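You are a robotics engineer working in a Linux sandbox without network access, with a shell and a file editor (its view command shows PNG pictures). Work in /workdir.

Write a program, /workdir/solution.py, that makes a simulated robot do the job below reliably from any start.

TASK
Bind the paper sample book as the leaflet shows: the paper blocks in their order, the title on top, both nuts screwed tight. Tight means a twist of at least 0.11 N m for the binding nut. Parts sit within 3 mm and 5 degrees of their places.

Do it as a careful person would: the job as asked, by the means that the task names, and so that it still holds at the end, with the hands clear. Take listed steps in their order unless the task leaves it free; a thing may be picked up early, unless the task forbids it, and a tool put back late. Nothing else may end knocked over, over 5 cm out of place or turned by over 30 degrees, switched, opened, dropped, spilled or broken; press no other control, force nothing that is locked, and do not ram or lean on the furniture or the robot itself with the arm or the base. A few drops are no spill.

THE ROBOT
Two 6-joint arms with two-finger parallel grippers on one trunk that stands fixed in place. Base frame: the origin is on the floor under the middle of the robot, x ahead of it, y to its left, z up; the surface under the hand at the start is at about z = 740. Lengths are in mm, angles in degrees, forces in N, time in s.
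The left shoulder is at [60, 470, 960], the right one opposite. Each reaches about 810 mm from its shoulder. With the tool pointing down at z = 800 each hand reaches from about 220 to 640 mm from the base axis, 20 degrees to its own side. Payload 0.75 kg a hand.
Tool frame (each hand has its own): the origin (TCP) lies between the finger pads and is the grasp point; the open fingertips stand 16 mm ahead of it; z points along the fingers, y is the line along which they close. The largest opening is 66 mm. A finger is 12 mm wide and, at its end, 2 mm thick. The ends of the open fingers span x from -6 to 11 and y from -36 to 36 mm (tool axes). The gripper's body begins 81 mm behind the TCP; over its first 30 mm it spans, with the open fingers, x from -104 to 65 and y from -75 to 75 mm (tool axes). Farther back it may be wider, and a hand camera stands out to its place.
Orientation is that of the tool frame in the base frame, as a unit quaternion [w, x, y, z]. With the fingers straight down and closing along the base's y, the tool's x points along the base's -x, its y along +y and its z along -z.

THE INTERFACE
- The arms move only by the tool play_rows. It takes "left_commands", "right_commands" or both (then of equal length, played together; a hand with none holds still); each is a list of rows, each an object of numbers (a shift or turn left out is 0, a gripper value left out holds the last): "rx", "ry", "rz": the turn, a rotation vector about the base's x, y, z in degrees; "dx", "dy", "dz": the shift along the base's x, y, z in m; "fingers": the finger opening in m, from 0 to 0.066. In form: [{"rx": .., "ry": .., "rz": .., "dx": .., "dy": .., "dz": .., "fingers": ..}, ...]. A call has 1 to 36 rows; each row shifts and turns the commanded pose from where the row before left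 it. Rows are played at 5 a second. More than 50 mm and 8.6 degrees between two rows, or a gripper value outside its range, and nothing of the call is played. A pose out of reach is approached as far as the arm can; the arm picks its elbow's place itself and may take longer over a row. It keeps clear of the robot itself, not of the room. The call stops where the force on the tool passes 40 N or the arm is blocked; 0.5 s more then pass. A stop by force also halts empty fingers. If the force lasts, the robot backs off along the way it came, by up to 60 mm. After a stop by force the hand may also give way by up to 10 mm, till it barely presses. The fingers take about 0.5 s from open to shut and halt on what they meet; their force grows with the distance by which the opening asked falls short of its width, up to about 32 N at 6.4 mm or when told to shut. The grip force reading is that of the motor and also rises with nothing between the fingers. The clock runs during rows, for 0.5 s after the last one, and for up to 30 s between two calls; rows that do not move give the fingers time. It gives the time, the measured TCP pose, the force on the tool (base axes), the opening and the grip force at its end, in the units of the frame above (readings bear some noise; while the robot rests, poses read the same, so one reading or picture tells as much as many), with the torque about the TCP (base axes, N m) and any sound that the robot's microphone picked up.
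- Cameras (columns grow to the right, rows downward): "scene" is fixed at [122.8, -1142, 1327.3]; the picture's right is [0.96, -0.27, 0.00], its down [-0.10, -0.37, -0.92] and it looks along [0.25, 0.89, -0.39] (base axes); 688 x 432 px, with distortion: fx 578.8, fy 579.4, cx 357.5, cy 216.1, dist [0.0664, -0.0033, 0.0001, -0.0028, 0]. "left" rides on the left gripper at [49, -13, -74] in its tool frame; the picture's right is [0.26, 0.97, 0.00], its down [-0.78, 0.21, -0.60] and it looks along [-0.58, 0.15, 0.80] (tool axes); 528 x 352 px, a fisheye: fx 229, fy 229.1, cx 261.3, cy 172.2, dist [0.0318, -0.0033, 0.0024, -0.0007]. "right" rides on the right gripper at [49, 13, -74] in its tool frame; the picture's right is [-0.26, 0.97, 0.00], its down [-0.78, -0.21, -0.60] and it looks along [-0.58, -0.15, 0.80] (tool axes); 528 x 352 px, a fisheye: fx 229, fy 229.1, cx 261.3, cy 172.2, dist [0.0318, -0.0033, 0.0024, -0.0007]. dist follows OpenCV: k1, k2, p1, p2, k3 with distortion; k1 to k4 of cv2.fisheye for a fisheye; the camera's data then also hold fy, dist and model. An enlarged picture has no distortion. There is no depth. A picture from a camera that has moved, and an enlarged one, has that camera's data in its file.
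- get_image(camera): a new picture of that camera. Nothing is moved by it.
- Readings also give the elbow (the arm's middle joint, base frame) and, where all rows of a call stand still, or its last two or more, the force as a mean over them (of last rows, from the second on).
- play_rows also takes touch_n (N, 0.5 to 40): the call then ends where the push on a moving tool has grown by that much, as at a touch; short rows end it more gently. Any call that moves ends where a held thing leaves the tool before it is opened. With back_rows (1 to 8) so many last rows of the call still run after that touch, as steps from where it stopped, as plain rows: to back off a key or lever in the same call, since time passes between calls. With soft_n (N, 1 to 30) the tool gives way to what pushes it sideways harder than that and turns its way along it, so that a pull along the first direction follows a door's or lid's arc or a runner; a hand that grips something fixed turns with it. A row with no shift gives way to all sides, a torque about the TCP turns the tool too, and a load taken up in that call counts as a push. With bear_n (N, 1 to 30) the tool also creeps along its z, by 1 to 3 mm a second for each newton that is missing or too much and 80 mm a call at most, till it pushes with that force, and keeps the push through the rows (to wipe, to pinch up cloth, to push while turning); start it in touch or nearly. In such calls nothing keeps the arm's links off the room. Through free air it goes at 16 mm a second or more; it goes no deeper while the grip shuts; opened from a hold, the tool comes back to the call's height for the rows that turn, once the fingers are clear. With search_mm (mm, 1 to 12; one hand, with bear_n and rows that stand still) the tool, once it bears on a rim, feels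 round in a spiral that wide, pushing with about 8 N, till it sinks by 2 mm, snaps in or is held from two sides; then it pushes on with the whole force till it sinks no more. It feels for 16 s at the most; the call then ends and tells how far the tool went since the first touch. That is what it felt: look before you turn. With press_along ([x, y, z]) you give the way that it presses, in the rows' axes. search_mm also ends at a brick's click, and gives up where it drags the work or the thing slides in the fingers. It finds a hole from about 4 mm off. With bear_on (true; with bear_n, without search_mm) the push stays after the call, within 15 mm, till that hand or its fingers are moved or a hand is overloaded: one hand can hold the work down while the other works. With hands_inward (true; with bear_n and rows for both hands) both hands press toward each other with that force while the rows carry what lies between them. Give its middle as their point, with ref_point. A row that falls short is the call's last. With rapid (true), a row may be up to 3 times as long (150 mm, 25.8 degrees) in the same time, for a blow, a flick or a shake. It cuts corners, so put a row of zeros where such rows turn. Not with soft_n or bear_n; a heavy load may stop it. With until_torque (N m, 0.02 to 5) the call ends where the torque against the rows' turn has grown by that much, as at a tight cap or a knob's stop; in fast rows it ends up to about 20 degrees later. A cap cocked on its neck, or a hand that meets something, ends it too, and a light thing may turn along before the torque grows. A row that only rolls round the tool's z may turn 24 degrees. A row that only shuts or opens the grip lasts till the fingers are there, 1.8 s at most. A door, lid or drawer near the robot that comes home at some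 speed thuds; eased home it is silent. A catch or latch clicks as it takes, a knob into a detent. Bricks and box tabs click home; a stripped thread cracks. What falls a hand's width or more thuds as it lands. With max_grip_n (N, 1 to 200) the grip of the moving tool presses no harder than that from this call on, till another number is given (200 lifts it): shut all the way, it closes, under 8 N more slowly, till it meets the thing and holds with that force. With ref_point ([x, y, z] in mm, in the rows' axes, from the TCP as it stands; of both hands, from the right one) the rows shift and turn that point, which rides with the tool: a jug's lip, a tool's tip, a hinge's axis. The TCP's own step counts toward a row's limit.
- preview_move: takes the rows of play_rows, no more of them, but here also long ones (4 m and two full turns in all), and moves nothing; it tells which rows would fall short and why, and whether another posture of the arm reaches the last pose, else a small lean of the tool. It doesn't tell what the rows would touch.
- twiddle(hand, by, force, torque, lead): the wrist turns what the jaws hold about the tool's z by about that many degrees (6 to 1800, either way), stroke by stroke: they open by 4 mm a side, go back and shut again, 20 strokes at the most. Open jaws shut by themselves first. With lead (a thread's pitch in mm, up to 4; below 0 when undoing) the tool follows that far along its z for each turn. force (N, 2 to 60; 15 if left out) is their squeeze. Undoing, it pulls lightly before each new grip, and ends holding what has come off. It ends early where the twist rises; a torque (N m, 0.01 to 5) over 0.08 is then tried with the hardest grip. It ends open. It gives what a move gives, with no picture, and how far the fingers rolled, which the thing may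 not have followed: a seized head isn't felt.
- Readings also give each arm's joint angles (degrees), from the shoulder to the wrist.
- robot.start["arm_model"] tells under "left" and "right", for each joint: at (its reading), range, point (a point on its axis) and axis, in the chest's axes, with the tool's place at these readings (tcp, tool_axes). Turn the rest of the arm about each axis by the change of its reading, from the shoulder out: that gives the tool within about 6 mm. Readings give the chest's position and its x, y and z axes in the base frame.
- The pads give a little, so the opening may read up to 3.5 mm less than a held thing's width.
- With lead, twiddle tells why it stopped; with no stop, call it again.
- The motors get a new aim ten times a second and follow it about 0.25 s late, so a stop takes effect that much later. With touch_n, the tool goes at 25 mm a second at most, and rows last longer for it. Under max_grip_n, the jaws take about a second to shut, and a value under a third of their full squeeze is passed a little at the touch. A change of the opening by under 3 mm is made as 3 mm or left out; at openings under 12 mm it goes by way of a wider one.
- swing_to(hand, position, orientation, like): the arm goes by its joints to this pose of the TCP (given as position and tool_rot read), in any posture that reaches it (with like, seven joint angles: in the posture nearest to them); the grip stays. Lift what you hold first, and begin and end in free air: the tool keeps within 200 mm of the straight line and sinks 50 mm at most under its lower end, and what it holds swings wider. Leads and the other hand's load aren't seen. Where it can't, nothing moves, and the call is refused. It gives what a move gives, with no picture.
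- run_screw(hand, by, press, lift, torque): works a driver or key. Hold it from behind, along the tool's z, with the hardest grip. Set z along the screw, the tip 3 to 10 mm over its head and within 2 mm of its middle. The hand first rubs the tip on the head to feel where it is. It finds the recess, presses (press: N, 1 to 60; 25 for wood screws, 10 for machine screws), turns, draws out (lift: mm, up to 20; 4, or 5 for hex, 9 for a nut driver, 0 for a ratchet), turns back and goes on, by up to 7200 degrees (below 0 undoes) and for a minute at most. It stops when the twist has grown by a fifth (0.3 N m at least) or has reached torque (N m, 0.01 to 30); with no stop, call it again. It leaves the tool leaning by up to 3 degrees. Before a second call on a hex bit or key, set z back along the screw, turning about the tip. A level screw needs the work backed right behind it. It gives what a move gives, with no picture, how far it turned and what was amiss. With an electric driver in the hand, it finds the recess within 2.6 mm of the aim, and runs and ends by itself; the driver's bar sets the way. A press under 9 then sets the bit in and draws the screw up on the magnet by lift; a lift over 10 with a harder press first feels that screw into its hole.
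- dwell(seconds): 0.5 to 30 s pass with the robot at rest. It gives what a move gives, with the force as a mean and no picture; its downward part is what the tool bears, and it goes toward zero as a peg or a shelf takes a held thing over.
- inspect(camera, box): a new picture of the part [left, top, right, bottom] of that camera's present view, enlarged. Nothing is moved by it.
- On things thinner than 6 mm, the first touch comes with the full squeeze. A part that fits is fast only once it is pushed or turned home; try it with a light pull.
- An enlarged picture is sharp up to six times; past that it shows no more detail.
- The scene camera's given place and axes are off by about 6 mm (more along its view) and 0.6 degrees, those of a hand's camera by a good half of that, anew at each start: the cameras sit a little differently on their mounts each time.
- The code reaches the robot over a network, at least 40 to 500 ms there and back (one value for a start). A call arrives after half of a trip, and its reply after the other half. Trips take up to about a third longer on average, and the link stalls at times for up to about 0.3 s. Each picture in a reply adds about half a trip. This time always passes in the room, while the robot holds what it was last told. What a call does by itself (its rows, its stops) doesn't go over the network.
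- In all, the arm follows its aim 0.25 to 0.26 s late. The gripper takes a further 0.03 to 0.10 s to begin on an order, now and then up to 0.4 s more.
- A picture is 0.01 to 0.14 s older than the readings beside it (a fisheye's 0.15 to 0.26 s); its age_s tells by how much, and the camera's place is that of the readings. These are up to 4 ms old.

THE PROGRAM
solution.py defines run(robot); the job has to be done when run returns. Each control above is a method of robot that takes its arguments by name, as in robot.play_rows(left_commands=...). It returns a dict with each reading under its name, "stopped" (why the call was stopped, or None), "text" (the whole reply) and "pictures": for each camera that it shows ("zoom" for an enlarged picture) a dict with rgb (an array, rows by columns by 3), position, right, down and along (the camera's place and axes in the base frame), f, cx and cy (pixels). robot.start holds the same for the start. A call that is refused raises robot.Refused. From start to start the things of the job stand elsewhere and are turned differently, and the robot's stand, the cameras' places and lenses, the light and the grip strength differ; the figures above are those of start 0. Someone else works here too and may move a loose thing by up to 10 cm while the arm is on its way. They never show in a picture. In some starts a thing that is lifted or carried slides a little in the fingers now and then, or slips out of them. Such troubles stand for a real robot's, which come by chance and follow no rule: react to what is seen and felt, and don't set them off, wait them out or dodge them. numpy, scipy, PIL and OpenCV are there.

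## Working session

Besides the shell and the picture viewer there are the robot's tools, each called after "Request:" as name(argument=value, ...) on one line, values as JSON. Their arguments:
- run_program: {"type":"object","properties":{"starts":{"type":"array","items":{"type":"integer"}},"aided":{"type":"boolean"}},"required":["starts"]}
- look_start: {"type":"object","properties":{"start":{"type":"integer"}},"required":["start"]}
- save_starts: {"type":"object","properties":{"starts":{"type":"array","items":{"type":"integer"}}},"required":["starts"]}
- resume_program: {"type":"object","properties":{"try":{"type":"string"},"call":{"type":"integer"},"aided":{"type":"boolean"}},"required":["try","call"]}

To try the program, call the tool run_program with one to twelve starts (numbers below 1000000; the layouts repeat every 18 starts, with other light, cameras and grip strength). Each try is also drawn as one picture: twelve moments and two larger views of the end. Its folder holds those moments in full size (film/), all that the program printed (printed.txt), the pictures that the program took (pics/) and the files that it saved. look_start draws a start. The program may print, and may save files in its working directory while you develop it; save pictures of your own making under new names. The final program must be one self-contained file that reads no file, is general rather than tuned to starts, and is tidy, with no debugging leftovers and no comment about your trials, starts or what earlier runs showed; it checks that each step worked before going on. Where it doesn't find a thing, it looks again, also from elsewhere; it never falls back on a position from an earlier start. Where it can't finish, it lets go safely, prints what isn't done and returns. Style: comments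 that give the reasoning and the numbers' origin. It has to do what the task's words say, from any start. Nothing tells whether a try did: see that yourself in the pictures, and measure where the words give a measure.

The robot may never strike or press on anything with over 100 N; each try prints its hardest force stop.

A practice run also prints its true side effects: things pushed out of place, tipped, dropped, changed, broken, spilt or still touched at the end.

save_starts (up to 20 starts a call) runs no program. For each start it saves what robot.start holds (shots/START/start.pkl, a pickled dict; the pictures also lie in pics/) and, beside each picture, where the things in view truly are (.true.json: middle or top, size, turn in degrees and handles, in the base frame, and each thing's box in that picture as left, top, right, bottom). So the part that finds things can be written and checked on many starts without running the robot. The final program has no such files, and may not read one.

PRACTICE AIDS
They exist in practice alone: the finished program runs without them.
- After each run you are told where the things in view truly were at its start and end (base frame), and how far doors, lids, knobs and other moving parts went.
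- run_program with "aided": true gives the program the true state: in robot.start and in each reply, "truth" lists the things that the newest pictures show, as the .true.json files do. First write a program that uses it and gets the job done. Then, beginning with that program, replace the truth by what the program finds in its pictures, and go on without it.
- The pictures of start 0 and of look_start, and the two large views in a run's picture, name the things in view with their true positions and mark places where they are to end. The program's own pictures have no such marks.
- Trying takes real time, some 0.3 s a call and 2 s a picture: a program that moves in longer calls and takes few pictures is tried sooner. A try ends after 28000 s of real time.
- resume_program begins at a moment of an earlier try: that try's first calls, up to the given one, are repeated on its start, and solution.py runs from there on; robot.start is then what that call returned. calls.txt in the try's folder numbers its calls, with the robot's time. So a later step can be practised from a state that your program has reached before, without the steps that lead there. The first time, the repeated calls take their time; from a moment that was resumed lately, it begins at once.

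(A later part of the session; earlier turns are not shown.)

Request:
run_program(starts=[51,52,53,54,55,56,57,58,59,60,61,62])

```text
start 51: the program ran to its end; ended at 1588 s after 968 calls; force stops 0; side effects: none; picture: runs/050_start51/film.png
truly, at the start (base frame, mm): back cover middle [568.0, 21.0, 768.0], turned 85.0 degrees; blue paper block middle [501.0, -242.0, 760.0], turned -92.0 degrees; green paper block middle [380.0, 333.0, 760.0], turned -89.0 degrees; yellow paper block middle [570.0, 339.0, 760.0], turned -91.0 degrees; pink paper block middle [406.0, -240.0, 760.0], turned -92.0 degrees; white paper block middle [475.0, 336.0, 760.0], turned -88.0 degrees; front cover middle [596.0, -244.0, 757.0], turned -94.0 degrees; binding nut middle [467.0, 238.0, 753.0], turned -166.0 degrees; binding nut middle [632.0, -147.0, 753.0], turned -57.0 degrees; cover board middle [491.0, -232.0, 748.0], turned -91.0 degrees; paper board middle [465.0, 326.0, 748.0], turned -88.0 degrees
truly, at the end (base frame, mm): back cover middle [365.0, -5.0, 768.0], turned -90.0 degrees; blue paper block middle [365.0, -5.0, 747.0], turned -90.0 degrees; green paper block middle [366.0, -5.0, 755.0], turned -90.0 degrees; yellow paper block middle [365.0, -4.0, 763.0], turned -90.0 degrees; pink paper block middle [366.0, -4.0, 771.0], turned -90.0 degrees; white paper block middle [365.0, -5.0, 779.0], turned -90.0 degrees; front cover middle [366.0, -5.0, 784.0], turned -90.0 degrees; binding nut middle [383.0, 35.0, 791.0], turned 99.0 degrees; binding nut middle [383.0, -45.0, 791.0], turned -155.0 degrees; paper board middle [465.0, 326.0, 748.0], turned -88.0 degrees; cover board middle [491.0, -232.0, 748.0], turned -91.0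 degrees
OK

start 52: the program ran to its end; ended at 1228 s after 807 calls; force stops 0; side effects: none; picture: runs/050_start52/film.png
truly, at the start (base frame, mm): back cover middle [531.0, 120.0, 768.0], turned -124.0 degrees; blue paper block middle [497.0, -251.0, 760.0], turned -95.0 degrees; green paper block middle [406.0, 387.0, 760.0], turned -93.0 degrees; yellow paper block middle [596.0, 379.0, 760.0], turned -96.0 degrees; pink paper block middle [402.0, -244.0, 760.0], turned -95.0 degrees; white paper block middle [501.0, 383.0, 760.0], turned -93.0 degrees; front cover middle [592.0, -259.0, 757.0], turned -97.0 degrees; binding nut middle [581.0, 470.0, 753.0], turned 82.0 degrees; binding nut middle [459.0, -151.0, 753.0], turned 139.0 degrees; cover board middle [488.0, -241.0, 748.0], turned -94.0 degrees
truly, at the end (base frame, mm): back cover middle [375.0, 1.0, 768.0], turned -90.0 degrees; blue paper block middle [375.0, 1.0, 747.0], turned -90.0 degrees; green paper block middle [374.0, 1.0, 755.0], turned -90.0 degrees; yellow paper block middle [375.0, 1.0, 763.0], turned -90.0 degrees; pink paper block middle [375.0, 1.0, 771.0], turned -90.0 degrees; white paper block middle [375.0, 1.0, 779.0], turned -90.0 degrees; front cover middle [375.0, 1.0, 784.0], turned -90.0 degrees; binding nut middle [393.0, 41.0, 791.0], turned -110.0 degrees; binding nut middle [393.0, -39.0, 791.0], turned 145.0 degrees; paper board middle [490.0, 373.0, 748.0], turned -92.0 degrees; cover board middle [488.0, -241.0, 748.0], turned -94.0 degrees
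OK

start 53: the program ran to its end; ended at 1312 s after 859 calls; force stops 1, the hardest at 40 N; side effects: none; picture: runs/050_start53/film.png
truly, at the start (base frame, mm): back cover middle [485.0, 138.0, 768.0], turned 123.0 degrees; blue paper block middle [498.0, -187.0, 760.0], turned -93.0 degrees; green paper block middle [409.0, 401.0, 760.0], turned -91.0 degrees; yellow paper block middle [599.0, 400.0, 760.0], turned -94.0 degrees; pink paper block middle [403.0, -183.0, 760.0], turned -94.0 degrees; white paper block middle [504.0, 401.0, 760.0], turned -90.0 degrees; front cover middle [593.0, -192.0, 757.0], turned -96.0 degrees; binding nut middle [338.0, 410.0, 750.0], turned -170.0 degrees; binding nut middle [564.0, -92.0, 753.0], turned 25.0 degrees; cover board middle [489.0, -177.0, 748.0], turned -93.0 degrees; paper board middle [494.0, 391.0, 748.0], turned -90.0 degrees; sample book leaflet middle [764.0, 47.0, 873.0], turned -89.0 degrees
truly, at the end (base frame, mm): back cover middle [390.0, 35.0, 768.0], turned -90.0 degrees; blue paper block middle [390.0, 36.0, 747.0], turned -90.0 degrees; green paper block middle [390.0, 36.0, 755.0], turned -90.0 degrees; yellow paper block middle [390.0, 36.0, 763.0], turned -90.0 degrees; pink paper block middle [390.0, 36.0, 771.0], turned -90.0 degrees; white paper block middle [390.0, 36.0, 779.0], turned -90.0 degrees; front cover middle [391.0, 35.0, 784.0], turned -90.0 degrees; binding nut middle [408.0, 75.0, 791.0], turned 93.0 degrees; binding nut middle [408.0, -5.0, 791.0], turned -34.0 degrees; paper board middle [495.0, 397.0, 748.0], turned -91.0 degrees; cover board middle [489.0, -177.0, 748.0], turned -93.0 degrees
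OK

start 54: the program ran to its end; ended at 1380 s after 993 calls; force stops 0; side effects: none; picture: runs/050_start54/film.png
truly, at the start (base frame, mm): back cover middle [468.0, 54.0, 768.0], turned -54.0 degrees; blue paper block middle [399.0, -279.0, 760.0], turned -91.0 degrees; green paper block middle [313.0, 316.0, 760.0], turned -91.0 degrees; yellow paper block middle [503.0, 313.0, 760.0], turned -94.0 degrees; pink paper block middle [304.0, -280.0, 760.0], turned -91.0 degrees; white paper block middle [408.0, 315.0, 760.0], turned -91.0 degrees; front cover middle [494.0, -278.0, 757.0], turned -93.0 degrees; binding nut middle [466.0, 183.0, 753.0], turned 15.0 degrees; binding nut middle [505.0, -172.0, 753.0], turned 172.0 degrees; cover board middle [389.0, -269.0, 748.0], turned -90.0 degrees; paper board middle [398.0, 305.0, 748.0], turned -91.0 degrees; sample book leaflet middle [705.0, 33.0, 873.0], turned -79.0 degrees
truly, at the end (base frame, mm): back cover middle [295.0, 1.0, 768.0], turned -92.0 degrees; blue paper block middle [295.0, 1.0, 747.0], turned -92.0 degrees; green paper block middle [295.0, 1.0, 755.0], turned -92.0 degrees; yellow paper block middle [295.0, 1.0, 763.0], turned -92.0 degrees; pink paper block middle [295.0, 1.0, 771.0], turned -92.0 degrees; white paper block middle [295.0, 1.0, 779.0], turned -91.0 degrees; front cover middle [295.0, 2.0, 784.0], turned -91.0 degrees; binding nut middle [315.0, 41.0, 791.0], turned -81.0 degrees; binding nut middle [312.0, -39.0, 791.0], turned 107.0 degrees; paper board middle [398.0, 305.0, 748.0], turned -91.0 degrees; cover board middle [389.0, -269.0, 748.0], turned -90.0 degrees
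OK

start 55: the program ran to its end; ended at 1336 s after 810 calls; force stops 0; side effects: none; picture: runs/050_start55/film.png
truly, at the start (base frame, mm): back cover middle [487.0, 40.0, 768.0], turned -125.0 degrees; blue paper block middle [482.0, -239.0, 760.0], turned -90.0 degrees; green paper block middle [400.0, 361.0, 760.0], turned -92.0 degrees; yellow paper block middle [590.0, 355.0, 760.0], turned -95.0 degrees; pink paper block middle [387.0, -240.0, 760.0], turned -90.0 degrees; white paper block middle [495.0, 358.0, 760.0], turned -92.0 degrees; front cover middle [577.0, -238.0, 757.0], turned -92.0 degrees; binding nut middle [463.0, 214.0, 750.0], turned 179.0 degrees; binding nut middle [594.0, -119.0, 753.0], turned 71.0 degrees; cover board middle [472.0, -229.0, 748.0], turned -89.0 degrees
truly, at the end (base frame, mm): back cover middle [377.0, -3.0, 768.0], turned -90.0 degrees; blue paper block middle [377.0, -2.0, 747.0], turned -90.0 degrees; green paper block middle [378.0, -2.0, 755.0], turned -90.0 degrees; yellow paper block middle [377.0, -2.0, 763.0], turned -90.0 degrees; pink paper block middle [378.0, -2.0, 771.0], turned -90.0 degrees; white paper block middle [378.0, -3.0, 779.0], turned -90.0 degrees; front cover middle [378.0, -3.0, 784.0], turned -90.0 degrees; binding nut middle [395.0, 38.0, 791.0], turned 143.0 degrees; binding nut middle [396.0, -43.0, 791.0], turned 140.0 degrees; paper board middle [486.0, 348.0, 748.0], turned -92.0 degrees; cover board middle [472.0, -229.0, 748.0], turned -89.0 degrees
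DOUBT ['tightening the left nut to 0.11 N m']

start 56: the program ran to its end; ended at 626 s after 375 calls; force stops 0; side effects: none; picture: runs/050_start56/film.png
truly, at the start (base frame, mm): back cover middle [536.0, 10.0, 768.0], turned 166.0 degrees; blue paper block middle [489.0, -280.0, 760.0], turned -95.0 degrees; green paper block middle [398.0, 357.0, 760.0], turned -98.0 degrees; yellow paper block middle [586.0, 332.0, 760.0], turned -101.0 degrees; pink paper block middle [395.0, -274.0, 760.0], turned -95.0 degrees; white paper block middle [492.0, 344.0, 760.0], turned -98.0 degrees; front cover middle [584.0, -287.0, 757.0], turned -97.0 degrees; binding nut middle [363.0, 219.0, 750.0], turned 0.0 degrees; binding nut middle [563.0, -153.0, 753.0], turned -33.0 degrees; cover board middle [480.0, -270.0, 748.0], turned -94.0 degrees; paper board middle [481.0, 336.0, 748.0], turned -97.0 degrees
truly, at the end (base frame, mm): back cover middle [361.0, -4.0, 768.0], turned -91.0 degrees; blue paper block middle [361.0, -5.0, 747.0], turned -91.0 degrees; green paper block middle [361.0, -4.0, 755.0], turned -91.0 degrees; yellow paper block middle [361.0, -4.0, 763.0], turned -91.0 degrees; pink paper block middle [362.0, -4.0, 771.0], turned -91.0 degrees; white paper block middle [361.0, -4.0, 779.0], turned -91.0 degrees; front cover middle [613.0, -291.0, 748.0], turned -96.0 degrees; binding nut middle [363.0, 219.0, 750.0], turned 0.0 degrees; binding nut middle [542.0, -152.0, 753.0], turned -34.0 degrees; paper board middle [481.0, 336.0, 748.0], turned -97.0 degrees; cover board middle [455.0, -267.0, 748.0], turned -95.0 degrees
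FAIL threading the front cover: Trouble('the front cover is nowhere to be seen')

start 57: the program ran to its end; ended at 1410 s after 791 calls; force stops 0; side effects: none; picture: runs/050_start57/film.png
truly, at the start (base frame, mm): back cover middle [473.0, 32.0, 768.0], turned -122.0 degrees; blue paper block middle [389.0, -266.0, 760.0], turned -96.0 degrees; green paper block middle [297.0, 345.0, 760.0], turned -81.0 degrees; yellow paper block middle [484.0, 376.0, 760.0], turned -84.0 degrees; pink paper block middle [294.0, -258.0, 760.0], turned -96.0 degrees; white paper block middle [391.0, 361.0, 760.0], turned -81.0 degrees; front cover middle [483.0, -274.0, 757.0], turned -98.0 degrees; binding nut middle [528.0, 284.0, 753.0], turned 88.0 degrees; binding nut middle [344.0, -175.0, 753.0], turned -98.0 degrees; cover board middle [379.0, -255.0, 748.0], turned -95.0 degrees; paper board middle [382.0, 349.0, 748.0], turned -81.0 degrees
truly, at the end (base frame, mm): back cover middle [312.0, -3.0, 768.0], turned -92.0 degrees; blue paper block middle [311.0, -3.0, 747.0], turned -92.0 degrees; green paper block middle [311.0, -3.0, 755.0], turned -91.0 degrees; yellow paper block middle [312.0, -3.0, 763.0], turned -91.0 degrees; pink paper block middle [311.0, -3.0, 771.0], turned -91.0 degrees; white paper block middle [312.0, -3.0, 779.0], turned -91.0 degrees; front cover middle [312.0, -2.0, 784.0], turned -91.0 degrees; binding nut middle [329.0, -43.0, 791.0], turned -137.0 degrees; paper board middle [383.0, 350.0, 748.0], turned -81.0 degrees; cover board middle [379.0, -255.0, 748.0], turned -95.0 degrees
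OK

start 58: the program ran to its end; ended at 1164 s after 782 calls; force stops 0; side effects: none; picture: runs/050_start58/film.png
truly, at the start (base frame, mm): back cover middle [412.0, 30.0, 768.0], turned -102.0 degrees; blue paper block middle [399.0, -279.0, 760.0], turned -90.0 degrees; green paper block middle [305.0, 299.0, 760.0], turned -84.0 degrees; yellow paper block middle [494.0, 319.0, 760.0], turned -87.0 degrees; pink paper block middle [304.0, -281.0, 760.0], turned -90.0 degrees; white paper block middle [399.0, 309.0, 760.0], turned -84.0 degrees; front cover middle [494.0, -277.0, 757.0], turned -92.0 degrees; binding nut middle [479.0, 193.0, 753.0], turned 4.0 degrees; binding nut middle [330.0, -154.0, 753.0], turned 28.0 degrees; cover board middle [389.0, -269.0, 748.0], turned -89.0 degrees; paper board middle [390.0, 298.0, 748.0], turned -84.0 degrees; sample book leaflet middle [701.0, -46.0, 873.0], turned -82.0 degrees
truly, at the end (base frame, mm): back cover middle [306.0, 4.0, 768.0], turned -91.0 degrees; blue paper block middle [306.0, 5.0, 747.0], turned -91.0 degrees; green paper block middle [306.0, 5.0, 755.0], turned -91.0 degrees; yellow paper block middle [306.0, 5.0, 763.0], turned -91.0 degrees; pink paper block middle [306.0, 5.0, 771.0], turned -91.0 degrees; white paper block middle [306.0, 5.0, 779.0], turned -91.0 degrees; front cover middle [307.0, 4.0, 784.0], turned -91.0 degrees; binding nut middle [325.0, 44.0, 791.0], turned -125.0 degrees; binding nut middle [324.0, -36.0, 791.0], turned -13.0 degrees; paper board middle [390.0, 298.0, 748.0], turned -84.0 degrees; cover board middle [389.0, -269.0, 748.0], turned -89.0 degrees
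OK

start 59: the program ran to its end; ended at 1542 s after 931 calls; force stops 0; side effects: none; picture: runs/050_start59/film.png
truly, at the start (base frame, mm): back cover middle [599.0, -39.0, 768.0], turned -14.0 degrees; blue paper block middle [540.0, -305.0, 760.0], turned -91.0 degrees; green paper block middle [443.0, 304.0, 760.0], turned -94.0 degrees; yellow paper block middle [633.0, 293.0, 760.0], turned -97.0 degrees; pink paper block middle [445.0, -305.0, 760.0], turned -91.0 degrees; white paper block middle [538.0, 299.0, 760.0], turned -93.0 degrees; front cover middle [635.0, -306.0, 757.0], turned -93.0 degrees; binding nut middle [469.0, 399.0, 753.0], turned -100.0 degrees; binding nut middle [442.0, -191.0, 753.0], turned -158.0 degrees; cover board middle [530.0, -295.0, 748.0], turned -90.0 degrees
truly, at the end (base frame, mm): back cover middle [424.0, -2.0, 768.0], turned -93.0 degrees; blue paper block middle [424.0, -2.0, 747.0], turned -93.0 degrees; green paper block middle [423.0, -2.0, 755.0], turned -93.0 degrees; yellow paper block middle [423.0, -2.0, 763.0], turned -93.0 degrees; pink paper block middle [423.0, -2.0, 771.0], turned -93.0 degrees; white paper block middle [423.0, -2.0, 779.0], turned -93.0 degrees; front cover middle [423.0, -2.0, 784.0], turned -93.0 degrees; binding nut middle [444.0, 37.0, 791.0], turned 98.0 degrees; binding nut middle [440.0, -43.0, 791.0], turned 112.0 degrees; paper board middle [528.0, 289.0, 748.0], turned -93.0 degrees; cover board middle [530.0, -295.0, 748.0], turned -90.0 degrees
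OK

start 60: the program ran to its end; ended at 1185 s after 787 calls; force stops 0; side effects: none; picture: runs/050_start60/film.png
truly, at the start (base frame, mm): back cover middle [402.0, 112.0, 768.0], turned -82.0 degrees; blue paper block middle [380.0, -255.0, 760.0], turned -95.0 degrees; green paper block middle [289.0, 402.0, 760.0], turned -85.0 degrees; yellow paper block middle [478.0, 420.0, 760.0], turned -88.0 degrees; pink paper block middle [285.0, -248.0, 760.0], turned -95.0 degrees; white paper block middle [384.0, 411.0, 760.0], turned -85.0 degrees; front cover middle [475.0, -261.0, 757.0], turned -97.0 degrees; binding nut middle [284.0, 279.0, 753.0], turned 177.0 degrees; binding nut middle [397.0, -115.0, 750.0], turned -171.0 degrees; cover board middle [371.0, -244.0, 748.0], turned -94.0 degrees; sample book leaflet middle [658.0, 120.0, 873.0], turned -88.0 degrees; paper board middle [375.0, 400.0, 748.0], turned -84.0 degrees
truly, at the end (base frame, mm): back cover middle [304.0, 1.0, 768.0], turned -91.0 degrees; blue paper block middle [304.0, 2.0, 747.0], turned -91.0 degrees; green paper block middle [304.0, 2.0, 755.0], turned -91.0 degrees; yellow paper block middle [305.0, 2.0, 763.0], turned -91.0 degrees; pink paper block middle [304.0, 2.0, 771.0], turned -91.0 degrees; white paper block middle [304.0, 1.0, 779.0], turned -91.0 degrees; front cover middle [304.0, 1.0, 784.0], turned -91.0 degrees; binding nut middle [323.0, 41.0, 791.0], turned 17.0 degrees; binding nut middle [321.0, -39.0, 791.0], turned 140.0 degrees; paper board middle [375.0, 400.0, 748.0], turned -84.0 degrees; cover board middle [376.0, -246.0, 748.0], turned -94.0 degrees
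OK

start 61: the program ran to its end; ended at 1252 s after 870 calls; force stops 0; side effects: none; picture: runs/050_start61/film.png
truly, at the start (base frame, mm): back cover middle [472.0, 18.0, 768.0], turned -60.0 degrees; blue paper block middle [442.0, -268.0, 760.0], turned -89.0 degrees; green paper block middle [347.0, 361.0, 760.0], turned -91.0 degrees; yellow paper block middle [537.0, 361.0, 760.0], turned -93.0 degrees; pink paper block middle [347.0, -270.0, 760.0], turned -90.0 degrees; white paper block middle [442.0, 361.0, 760.0], turned -90.0 degrees; front cover middle [537.0, -266.0, 757.0], turned -92.0 degrees; binding nut middle [416.0, 233.0, 753.0], turned 147.0 degrees; binding nut middle [419.0, -367.0, 753.0], turned -123.0 degrees; cover board middle [432.0, -258.0, 748.0], turned -89.0 degrees; paper board middle [432.0, 351.0, 748.0], turned -90.0 degrees; sample book leaflet middle [755.0, 27.0, 873.0], turned -102.0 degrees
truly, at the end (base frame, mm): back cover middle [336.0, -5.0, 768.0], turned -91.0 degrees; blue paper block middle [336.0, -6.0, 747.0], turned -91.0 degrees; green paper block middle [336.0, -6.0, 755.0], turned -91.0 degrees; yellow paper block middle [336.0, -6.0, 763.0], turned -91.0 degrees; pink paper block middle [336.0, -6.0, 771.0], turned -91.0 degrees; white paper block middle [336.0, -6.0, 779.0], turned -91.0 degrees; front cover middle [336.0, -5.0, 784.0], turned -91.0 degrees; binding nut middle [355.0, 34.0, 791.0], turned 9.0 degrees; binding nut middle [353.0, -46.0, 791.0], turned 176.0 degrees; paper board middle [432.0, 351.0, 748.0], turned -90.0 degrees; cover board middle [432.0, -258.0, 748.0], turned -89.0 degrees
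OK

start 62: the program ran to its end; ended at 1412 s after 864 calls; force stops 0; side effects: none; picture: runs/050_start62/film.png
truly, at the start (base frame, mm): back cover middle [522.0, 68.0, 768.0], turned 104.0 degrees; blue paper block middle [440.0, -204.0, 760.0], turned -94.0 degrees; green paper block middle [356.0, 339.0, 760.0], turned -89.0 degrees; yellow paper block middle [546.0, 343.0, 760.0], turned -92.0 degrees; pink paper block middle [345.0, -198.0, 760.0], turned -95.0 degrees; white paper block middle [451.0, 341.0, 760.0], turned -89.0 degrees; front cover middle [535.0, -210.0, 757.0], turned -97.0 degrees; binding nut middle [298.0, 319.0, 753.0], turned 136.0 degrees; binding nut middle [530.0, -80.0, 753.0], turned -46.0 degrees; cover board middle [431.0, -193.0, 748.0], turned -94.0 degrees; paper board middle [441.0, 331.0, 748.0], turned -89.0 degrees
truly, at the end (base frame, mm): back cover middle [321.0, 16.0, 768.0], turned -91.0 degrees; blue paper block middle [322.0, 16.0, 747.0], turned -91.0 degrees; green paper block middle [321.0, 16.0, 755.0], turned -91.0 degrees; yellow paper block middle [321.0, 16.0, 763.0], turned -91.0 degrees; pink paper block middle [321.0, 16.0, 771.0], turned -90.0 degrees; white paper block middle [321.0, 16.0, 779.0], turned -90.0 degrees; front cover middle [322.0, 17.0, 784.0], turned -90.0 degrees; binding nut middle [340.0, 56.0, 791.0], turned 62.0 degrees; binding nut middle [339.0, -24.0, 791.0], turned -62.0 degrees; paper board middle [442.0, 331.0, 748.0], turned -89.0 degrees; cover board middle [431.0, -193.0, 748.0], turned -94.0 degrees
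OK
```

```bash
cd /workdir && wc -l src/*.py && cat build.py && cat drv_full.py && cat runs/050_start56/out.txt | head -150
```

```text
   75 src/a_geom.py
  186 src/b_view.py
  317 src/c_arm.py
  229 src/d_parts.py
  179 src/e_bench.py
  342 src/f_bind.py
  285 src/g_nuts.py
   49 src/h_run.py
 1662 total
import glob,sys
src=''.join(open(f).read() for f in sorted(glob.glob('/workdir/src/[a-z]_*.py')))
open('/workdir/book.py','w').write(src)
import sys,traceback,io,time; sys.path.insert(0,'/workdir')
from dbg import *
RETIGHT=False
def run(robot):
  out=sys.stdout; sys.stdout=open('out.txt','w',buffering=1); t0=time.time(); robot=Count(robot); end='OK'
  b=Job(robot)
  try:
    for k,(name,step) in enumerate(b.steps()):
        TAG[0]='nut%d'%(k-7) if k>6 else name.split()[2]; print('==',name,calls(),'pic',len(LOG),'real %.0f cpu %.0f'%(time.time()-t0,time.process_time())); step(); save(b,'s%d'%k)
        if k==7: first=b.arms[0] if b.book.nuts[1] else b.arms[1]
    if b.undone: end='DOUBT %s'%b.undone
    if RETIGHT:
        TAG[0]='re'; nut=Nut(); b.check_book(first); b.book.nuts[post_of(first)]=None
        print('re',first.side,b.nut_on_book(first,nut)); b.book.nuts[post_of(first)]=51; b.tighten(first,nut)
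  except Exception as e: traceback.print_exc(file=sys.stdout); end='FAIL %s: %r'%(name,e)
  try:
    b.clear_hands(); print('V2',verdict(robot))
  except Exception as e: traceback.print_exc(file=sys.stdout)
  print('END',end,calls(),'real %.0f'%(time.time()-t0)); dump(); sys.stdout=out; print(end)
== laying the back cover ready call 0 pic 0 real 0 cpu 1
  reconcile [1.32 2.26] [-0.02  0.4  -1.08  0.53  0.9 ]
== threading the blue block call 90 pic 31 real 275 cpu 20
  pick miss [ 0.16 -0.95 -0.43 -0.2  -0.08 -0.13] grip [ 0.   0.  -0.5] tilt 0 5
  viewpoint [-36. -20.]
  held change [-0.94 -0.11 -0.04 -0.5  -0.03  0.28] share 0.99
  tips [-0.83 -1.58  0.3  -0.16  0.1   0.19] share 0.92 0.98 vis 0.94
  lower 0.5 short 5/2.8 5/0.7 5/0.6 5/0.6 5/0.6 5/0.5 6/1.3 5/1.1 5/0.9 5/0.8 5/0.7 5/0.6 5/0.4 4/0.9 1/0.8 1/0.5 0/1.2 -5/3.4 -6/0.8 -10/0.4 -13/0.6 -17/0.2 -23/2.0 -28/1.8 -31/0.9 -33/0.2 -36/0.6 -40/0.6 -46/2.9 -49/1.2 -51/0.1 -52/0.3 -52/0.2 -53/0.6 -53/0.8 -53/0.9 push 6.1
  gaps [0.59 1.45] off [-0.14 -0.09 -0.14 -0.11] shares 0.95 0.93 [357.29  -0.68 743.9    0.08   0.03 -88.92] tilt 0.7
== threading the green block call 142 pic 34 real 374 cpu 21
  pick miss [ 0.38  0.52 -0.69  0.15 -0.1  -0.06] grip [ 0.   0.  -0.5] tilt 0 5
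  viewpoint [ 36. -18.]
  held change [ 0.29 -0.12  0.15  0.02 -0.04 -0.05] share 1.00
  tips [ 0.19 -0.11 -0.58 -0.04 -0.04  0.01] share 0.96 1.00 vis 0.83
  lower 0.6 short 6/0.8 6/0.2 6/0.5 5/0.3 3/0.5 -2/1.5 -2/0.7 -5/1.6 -10/2.8 -14/2.2 -18/2.0 -21/1.7 -26/1.7 -29/1.3 -30/0.3 -37/3.9 -39/0.3 -41/1.4 -44/0.7 -44/0.5 -44/0.4 -44/0.4 -45/0.5 -45/0.6 -45/0.6 push 9.2
  gaps [0.62 0.19] off [-0.09 -0.22 -0.09 -0.36] shares 0.97 0.99 [361.1    0.67 742.51  -0.01  -0.02 -91.07] tilt 0.3
== threading the yellow block call 186 pic 38 real 467 cpu 23
  pick miss [-0.99  0.46 -1.3  -0.    0.16 -0.14] grip [ 0.   0.  -0.5] tilt 1 5
  viewpoint [ 36. -18.]
  held change [ 0.6  -0.05  0.23  0.86 -0.08 -0.23] share 1.00
  tips [ 0.55 -0.36  0.07 -0.08 -0.03  0.12] share 0.98 1.00 vis 0.78
  lower 0.4 short 7/1.7 8/0.7 8/0.5 8/0.4 7/0.6 6/0.2 6/1.0 4/1.0 3/1.0 3/0.8 3/0.7 3/0.6 3/0.6 0/0.3 -1/0.8 -7/2.7 -9/0.4 -10/0.4 -14/1.5 -20/2.3 -25/2.6 -28/2.7 -33/2.5 -34/1.3 -35/0.7 -37/0.8 -37/0.8 push 2.3
  gaps [ 0.6  -0.37] off [-0.27  0.17 -0.27 -0.07] shares 0.94 0.86 [359.03  -0.72 743.3   -0.     0.01 -91.65] tilt 0.7
== threading the pink block call 229 pic 41 real 547 cpu 25
  pick miss [ 0.85 -0.49 -0.64 -0.18 -0.03 -0.  ] grip [ 0.   0.  -0.5] tilt 0 5
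  viewpoint [-36. -18.]
  held change [-0.58 -0.14  0.19 -0.74  0.02 -0.25] share 1.00
  tips [-0.39 -0.85 -0.11 -0.02  0.11  0.18] share 0.95 0.95 vis 1.00
  lower -0.2 short 5/2.7 5/1.2 5/1.3 5/1.3 5/0.9 5/0.8 5/0.6 5/0.6 5/0.6 5/1.1 4/1.1 4/0.7 4/0.7 4/0.6 4/0.6 3/0.8 2/0.9 2/0.8 2/0.8 2/0.4 2/0.8 2/0.7 1/0.5 -1/0.4 -2/0.6 -3/0.4 -9/4.2 -13/1.6 -14/0.2 -14/0.4 -14/3.0S -14/4.7S -24/7.6 -28/2.4 -29/1.5 push -3.4
  gaps [ 0.26 -0.26] off [ 2.99 -2.49  2.99 -1.63] shares 0.95 0.83 [355.    -4.28 744.85   0.04   0.   -91.07] tilt 0.6
== threading the white block call 282 pic 45 real 664 cpu 27
  pick miss [ 1.07  0.38  0.68 -0.12 -0.26 -0.24] grip [ 0.   0.  -0.5] tilt 0 5
  viewpoint [ 36. -18.]
  held change [ 1.27 -0.14  0.43 -0.65 -0.16 -0.31] share 1.00
  tips [ 1.69 -0.11 -0.58  0.19 -0.16 -0.17] share 0.94 0.93 vis 0.67
  lower 1.5 short 6/2.8 7/1.1 7/0.2 7/0.1 5/0.4 4/0.3 2/0.5 1/0.5 -2/1.4 -5/3.2 -10/3.2 -12/1.4 -13/0.8 -13/3.0S -14/4.6S -19/4.5 -19/1.2 -19/0.2 -19/0.1 -20/0.3 -20/0.4 -20/0.4 push 9.6
  gaps [ 0.18 -0.14] off [-0.66  0.51 -0.65 -0.58] shares 0.95 0.85 [357.15  -4.03 743.13   0.05   0.02 -92.75] tilt 0.2
== threading the front cover call 322 pic 49 real 760 cpu 29
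  pick miss [ 2.24  0.1   2.4   0.19 -0.57 -0.2 ] grip [ 0.   0.  -3.5] tilt 1 5
   (no sight of front cover in pic 51)
Traceback (most recent call last):
  File "solution.py", line 9, in run
    TAG[0]='nut%d'%(k-7) if k>6 else name.split()[2]; print('==',name,calls(),'pic',len(LOG),'real %.0f cpu %.0f'%(time.time()-t0,time.process_time())); step(); save(b,'s%d'%k)
                                                                                                                                                         ~~~~^^
  File "/workdir/book.py", line 1305, in add_layer
    arm, grip = self.pick(part)
                ~~~~~~~~~^^^^^^
  File "/workdir/book.py", line 1172, in pick
    if not self.locate(part, arm) or not arm.can_reach(part.pose @ grip) or not self.clears(part.pose @ grip):
           ~~~~~~~~~~~^^^^^^^^^^^
  File "/workdir/book.py", line 1044, in locate
    self.find(thing, len(self.surveys), level)
    ~~~~~~~~~^^^^^^^^^^^^^^^^^^^^^^^^^^^^^^^^^
  File "/workdir/book.py", line 927, in find
    part.pose = self.search(part, recognise, since)
                ~~~~~~~~~~~^^^^^^^^^^^^^^^^^^^^^^^^
  File "/workdir/book.py", line 919, in search
    raise Trouble(f'the {thing.name} is nowhere to be seen')
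book.Trouble: the front cover is nowhere to be seen
V2 unaided
END FAIL threading the front cover: Trouble('the front cover is nowhere to be seen') call 375 real 879
```

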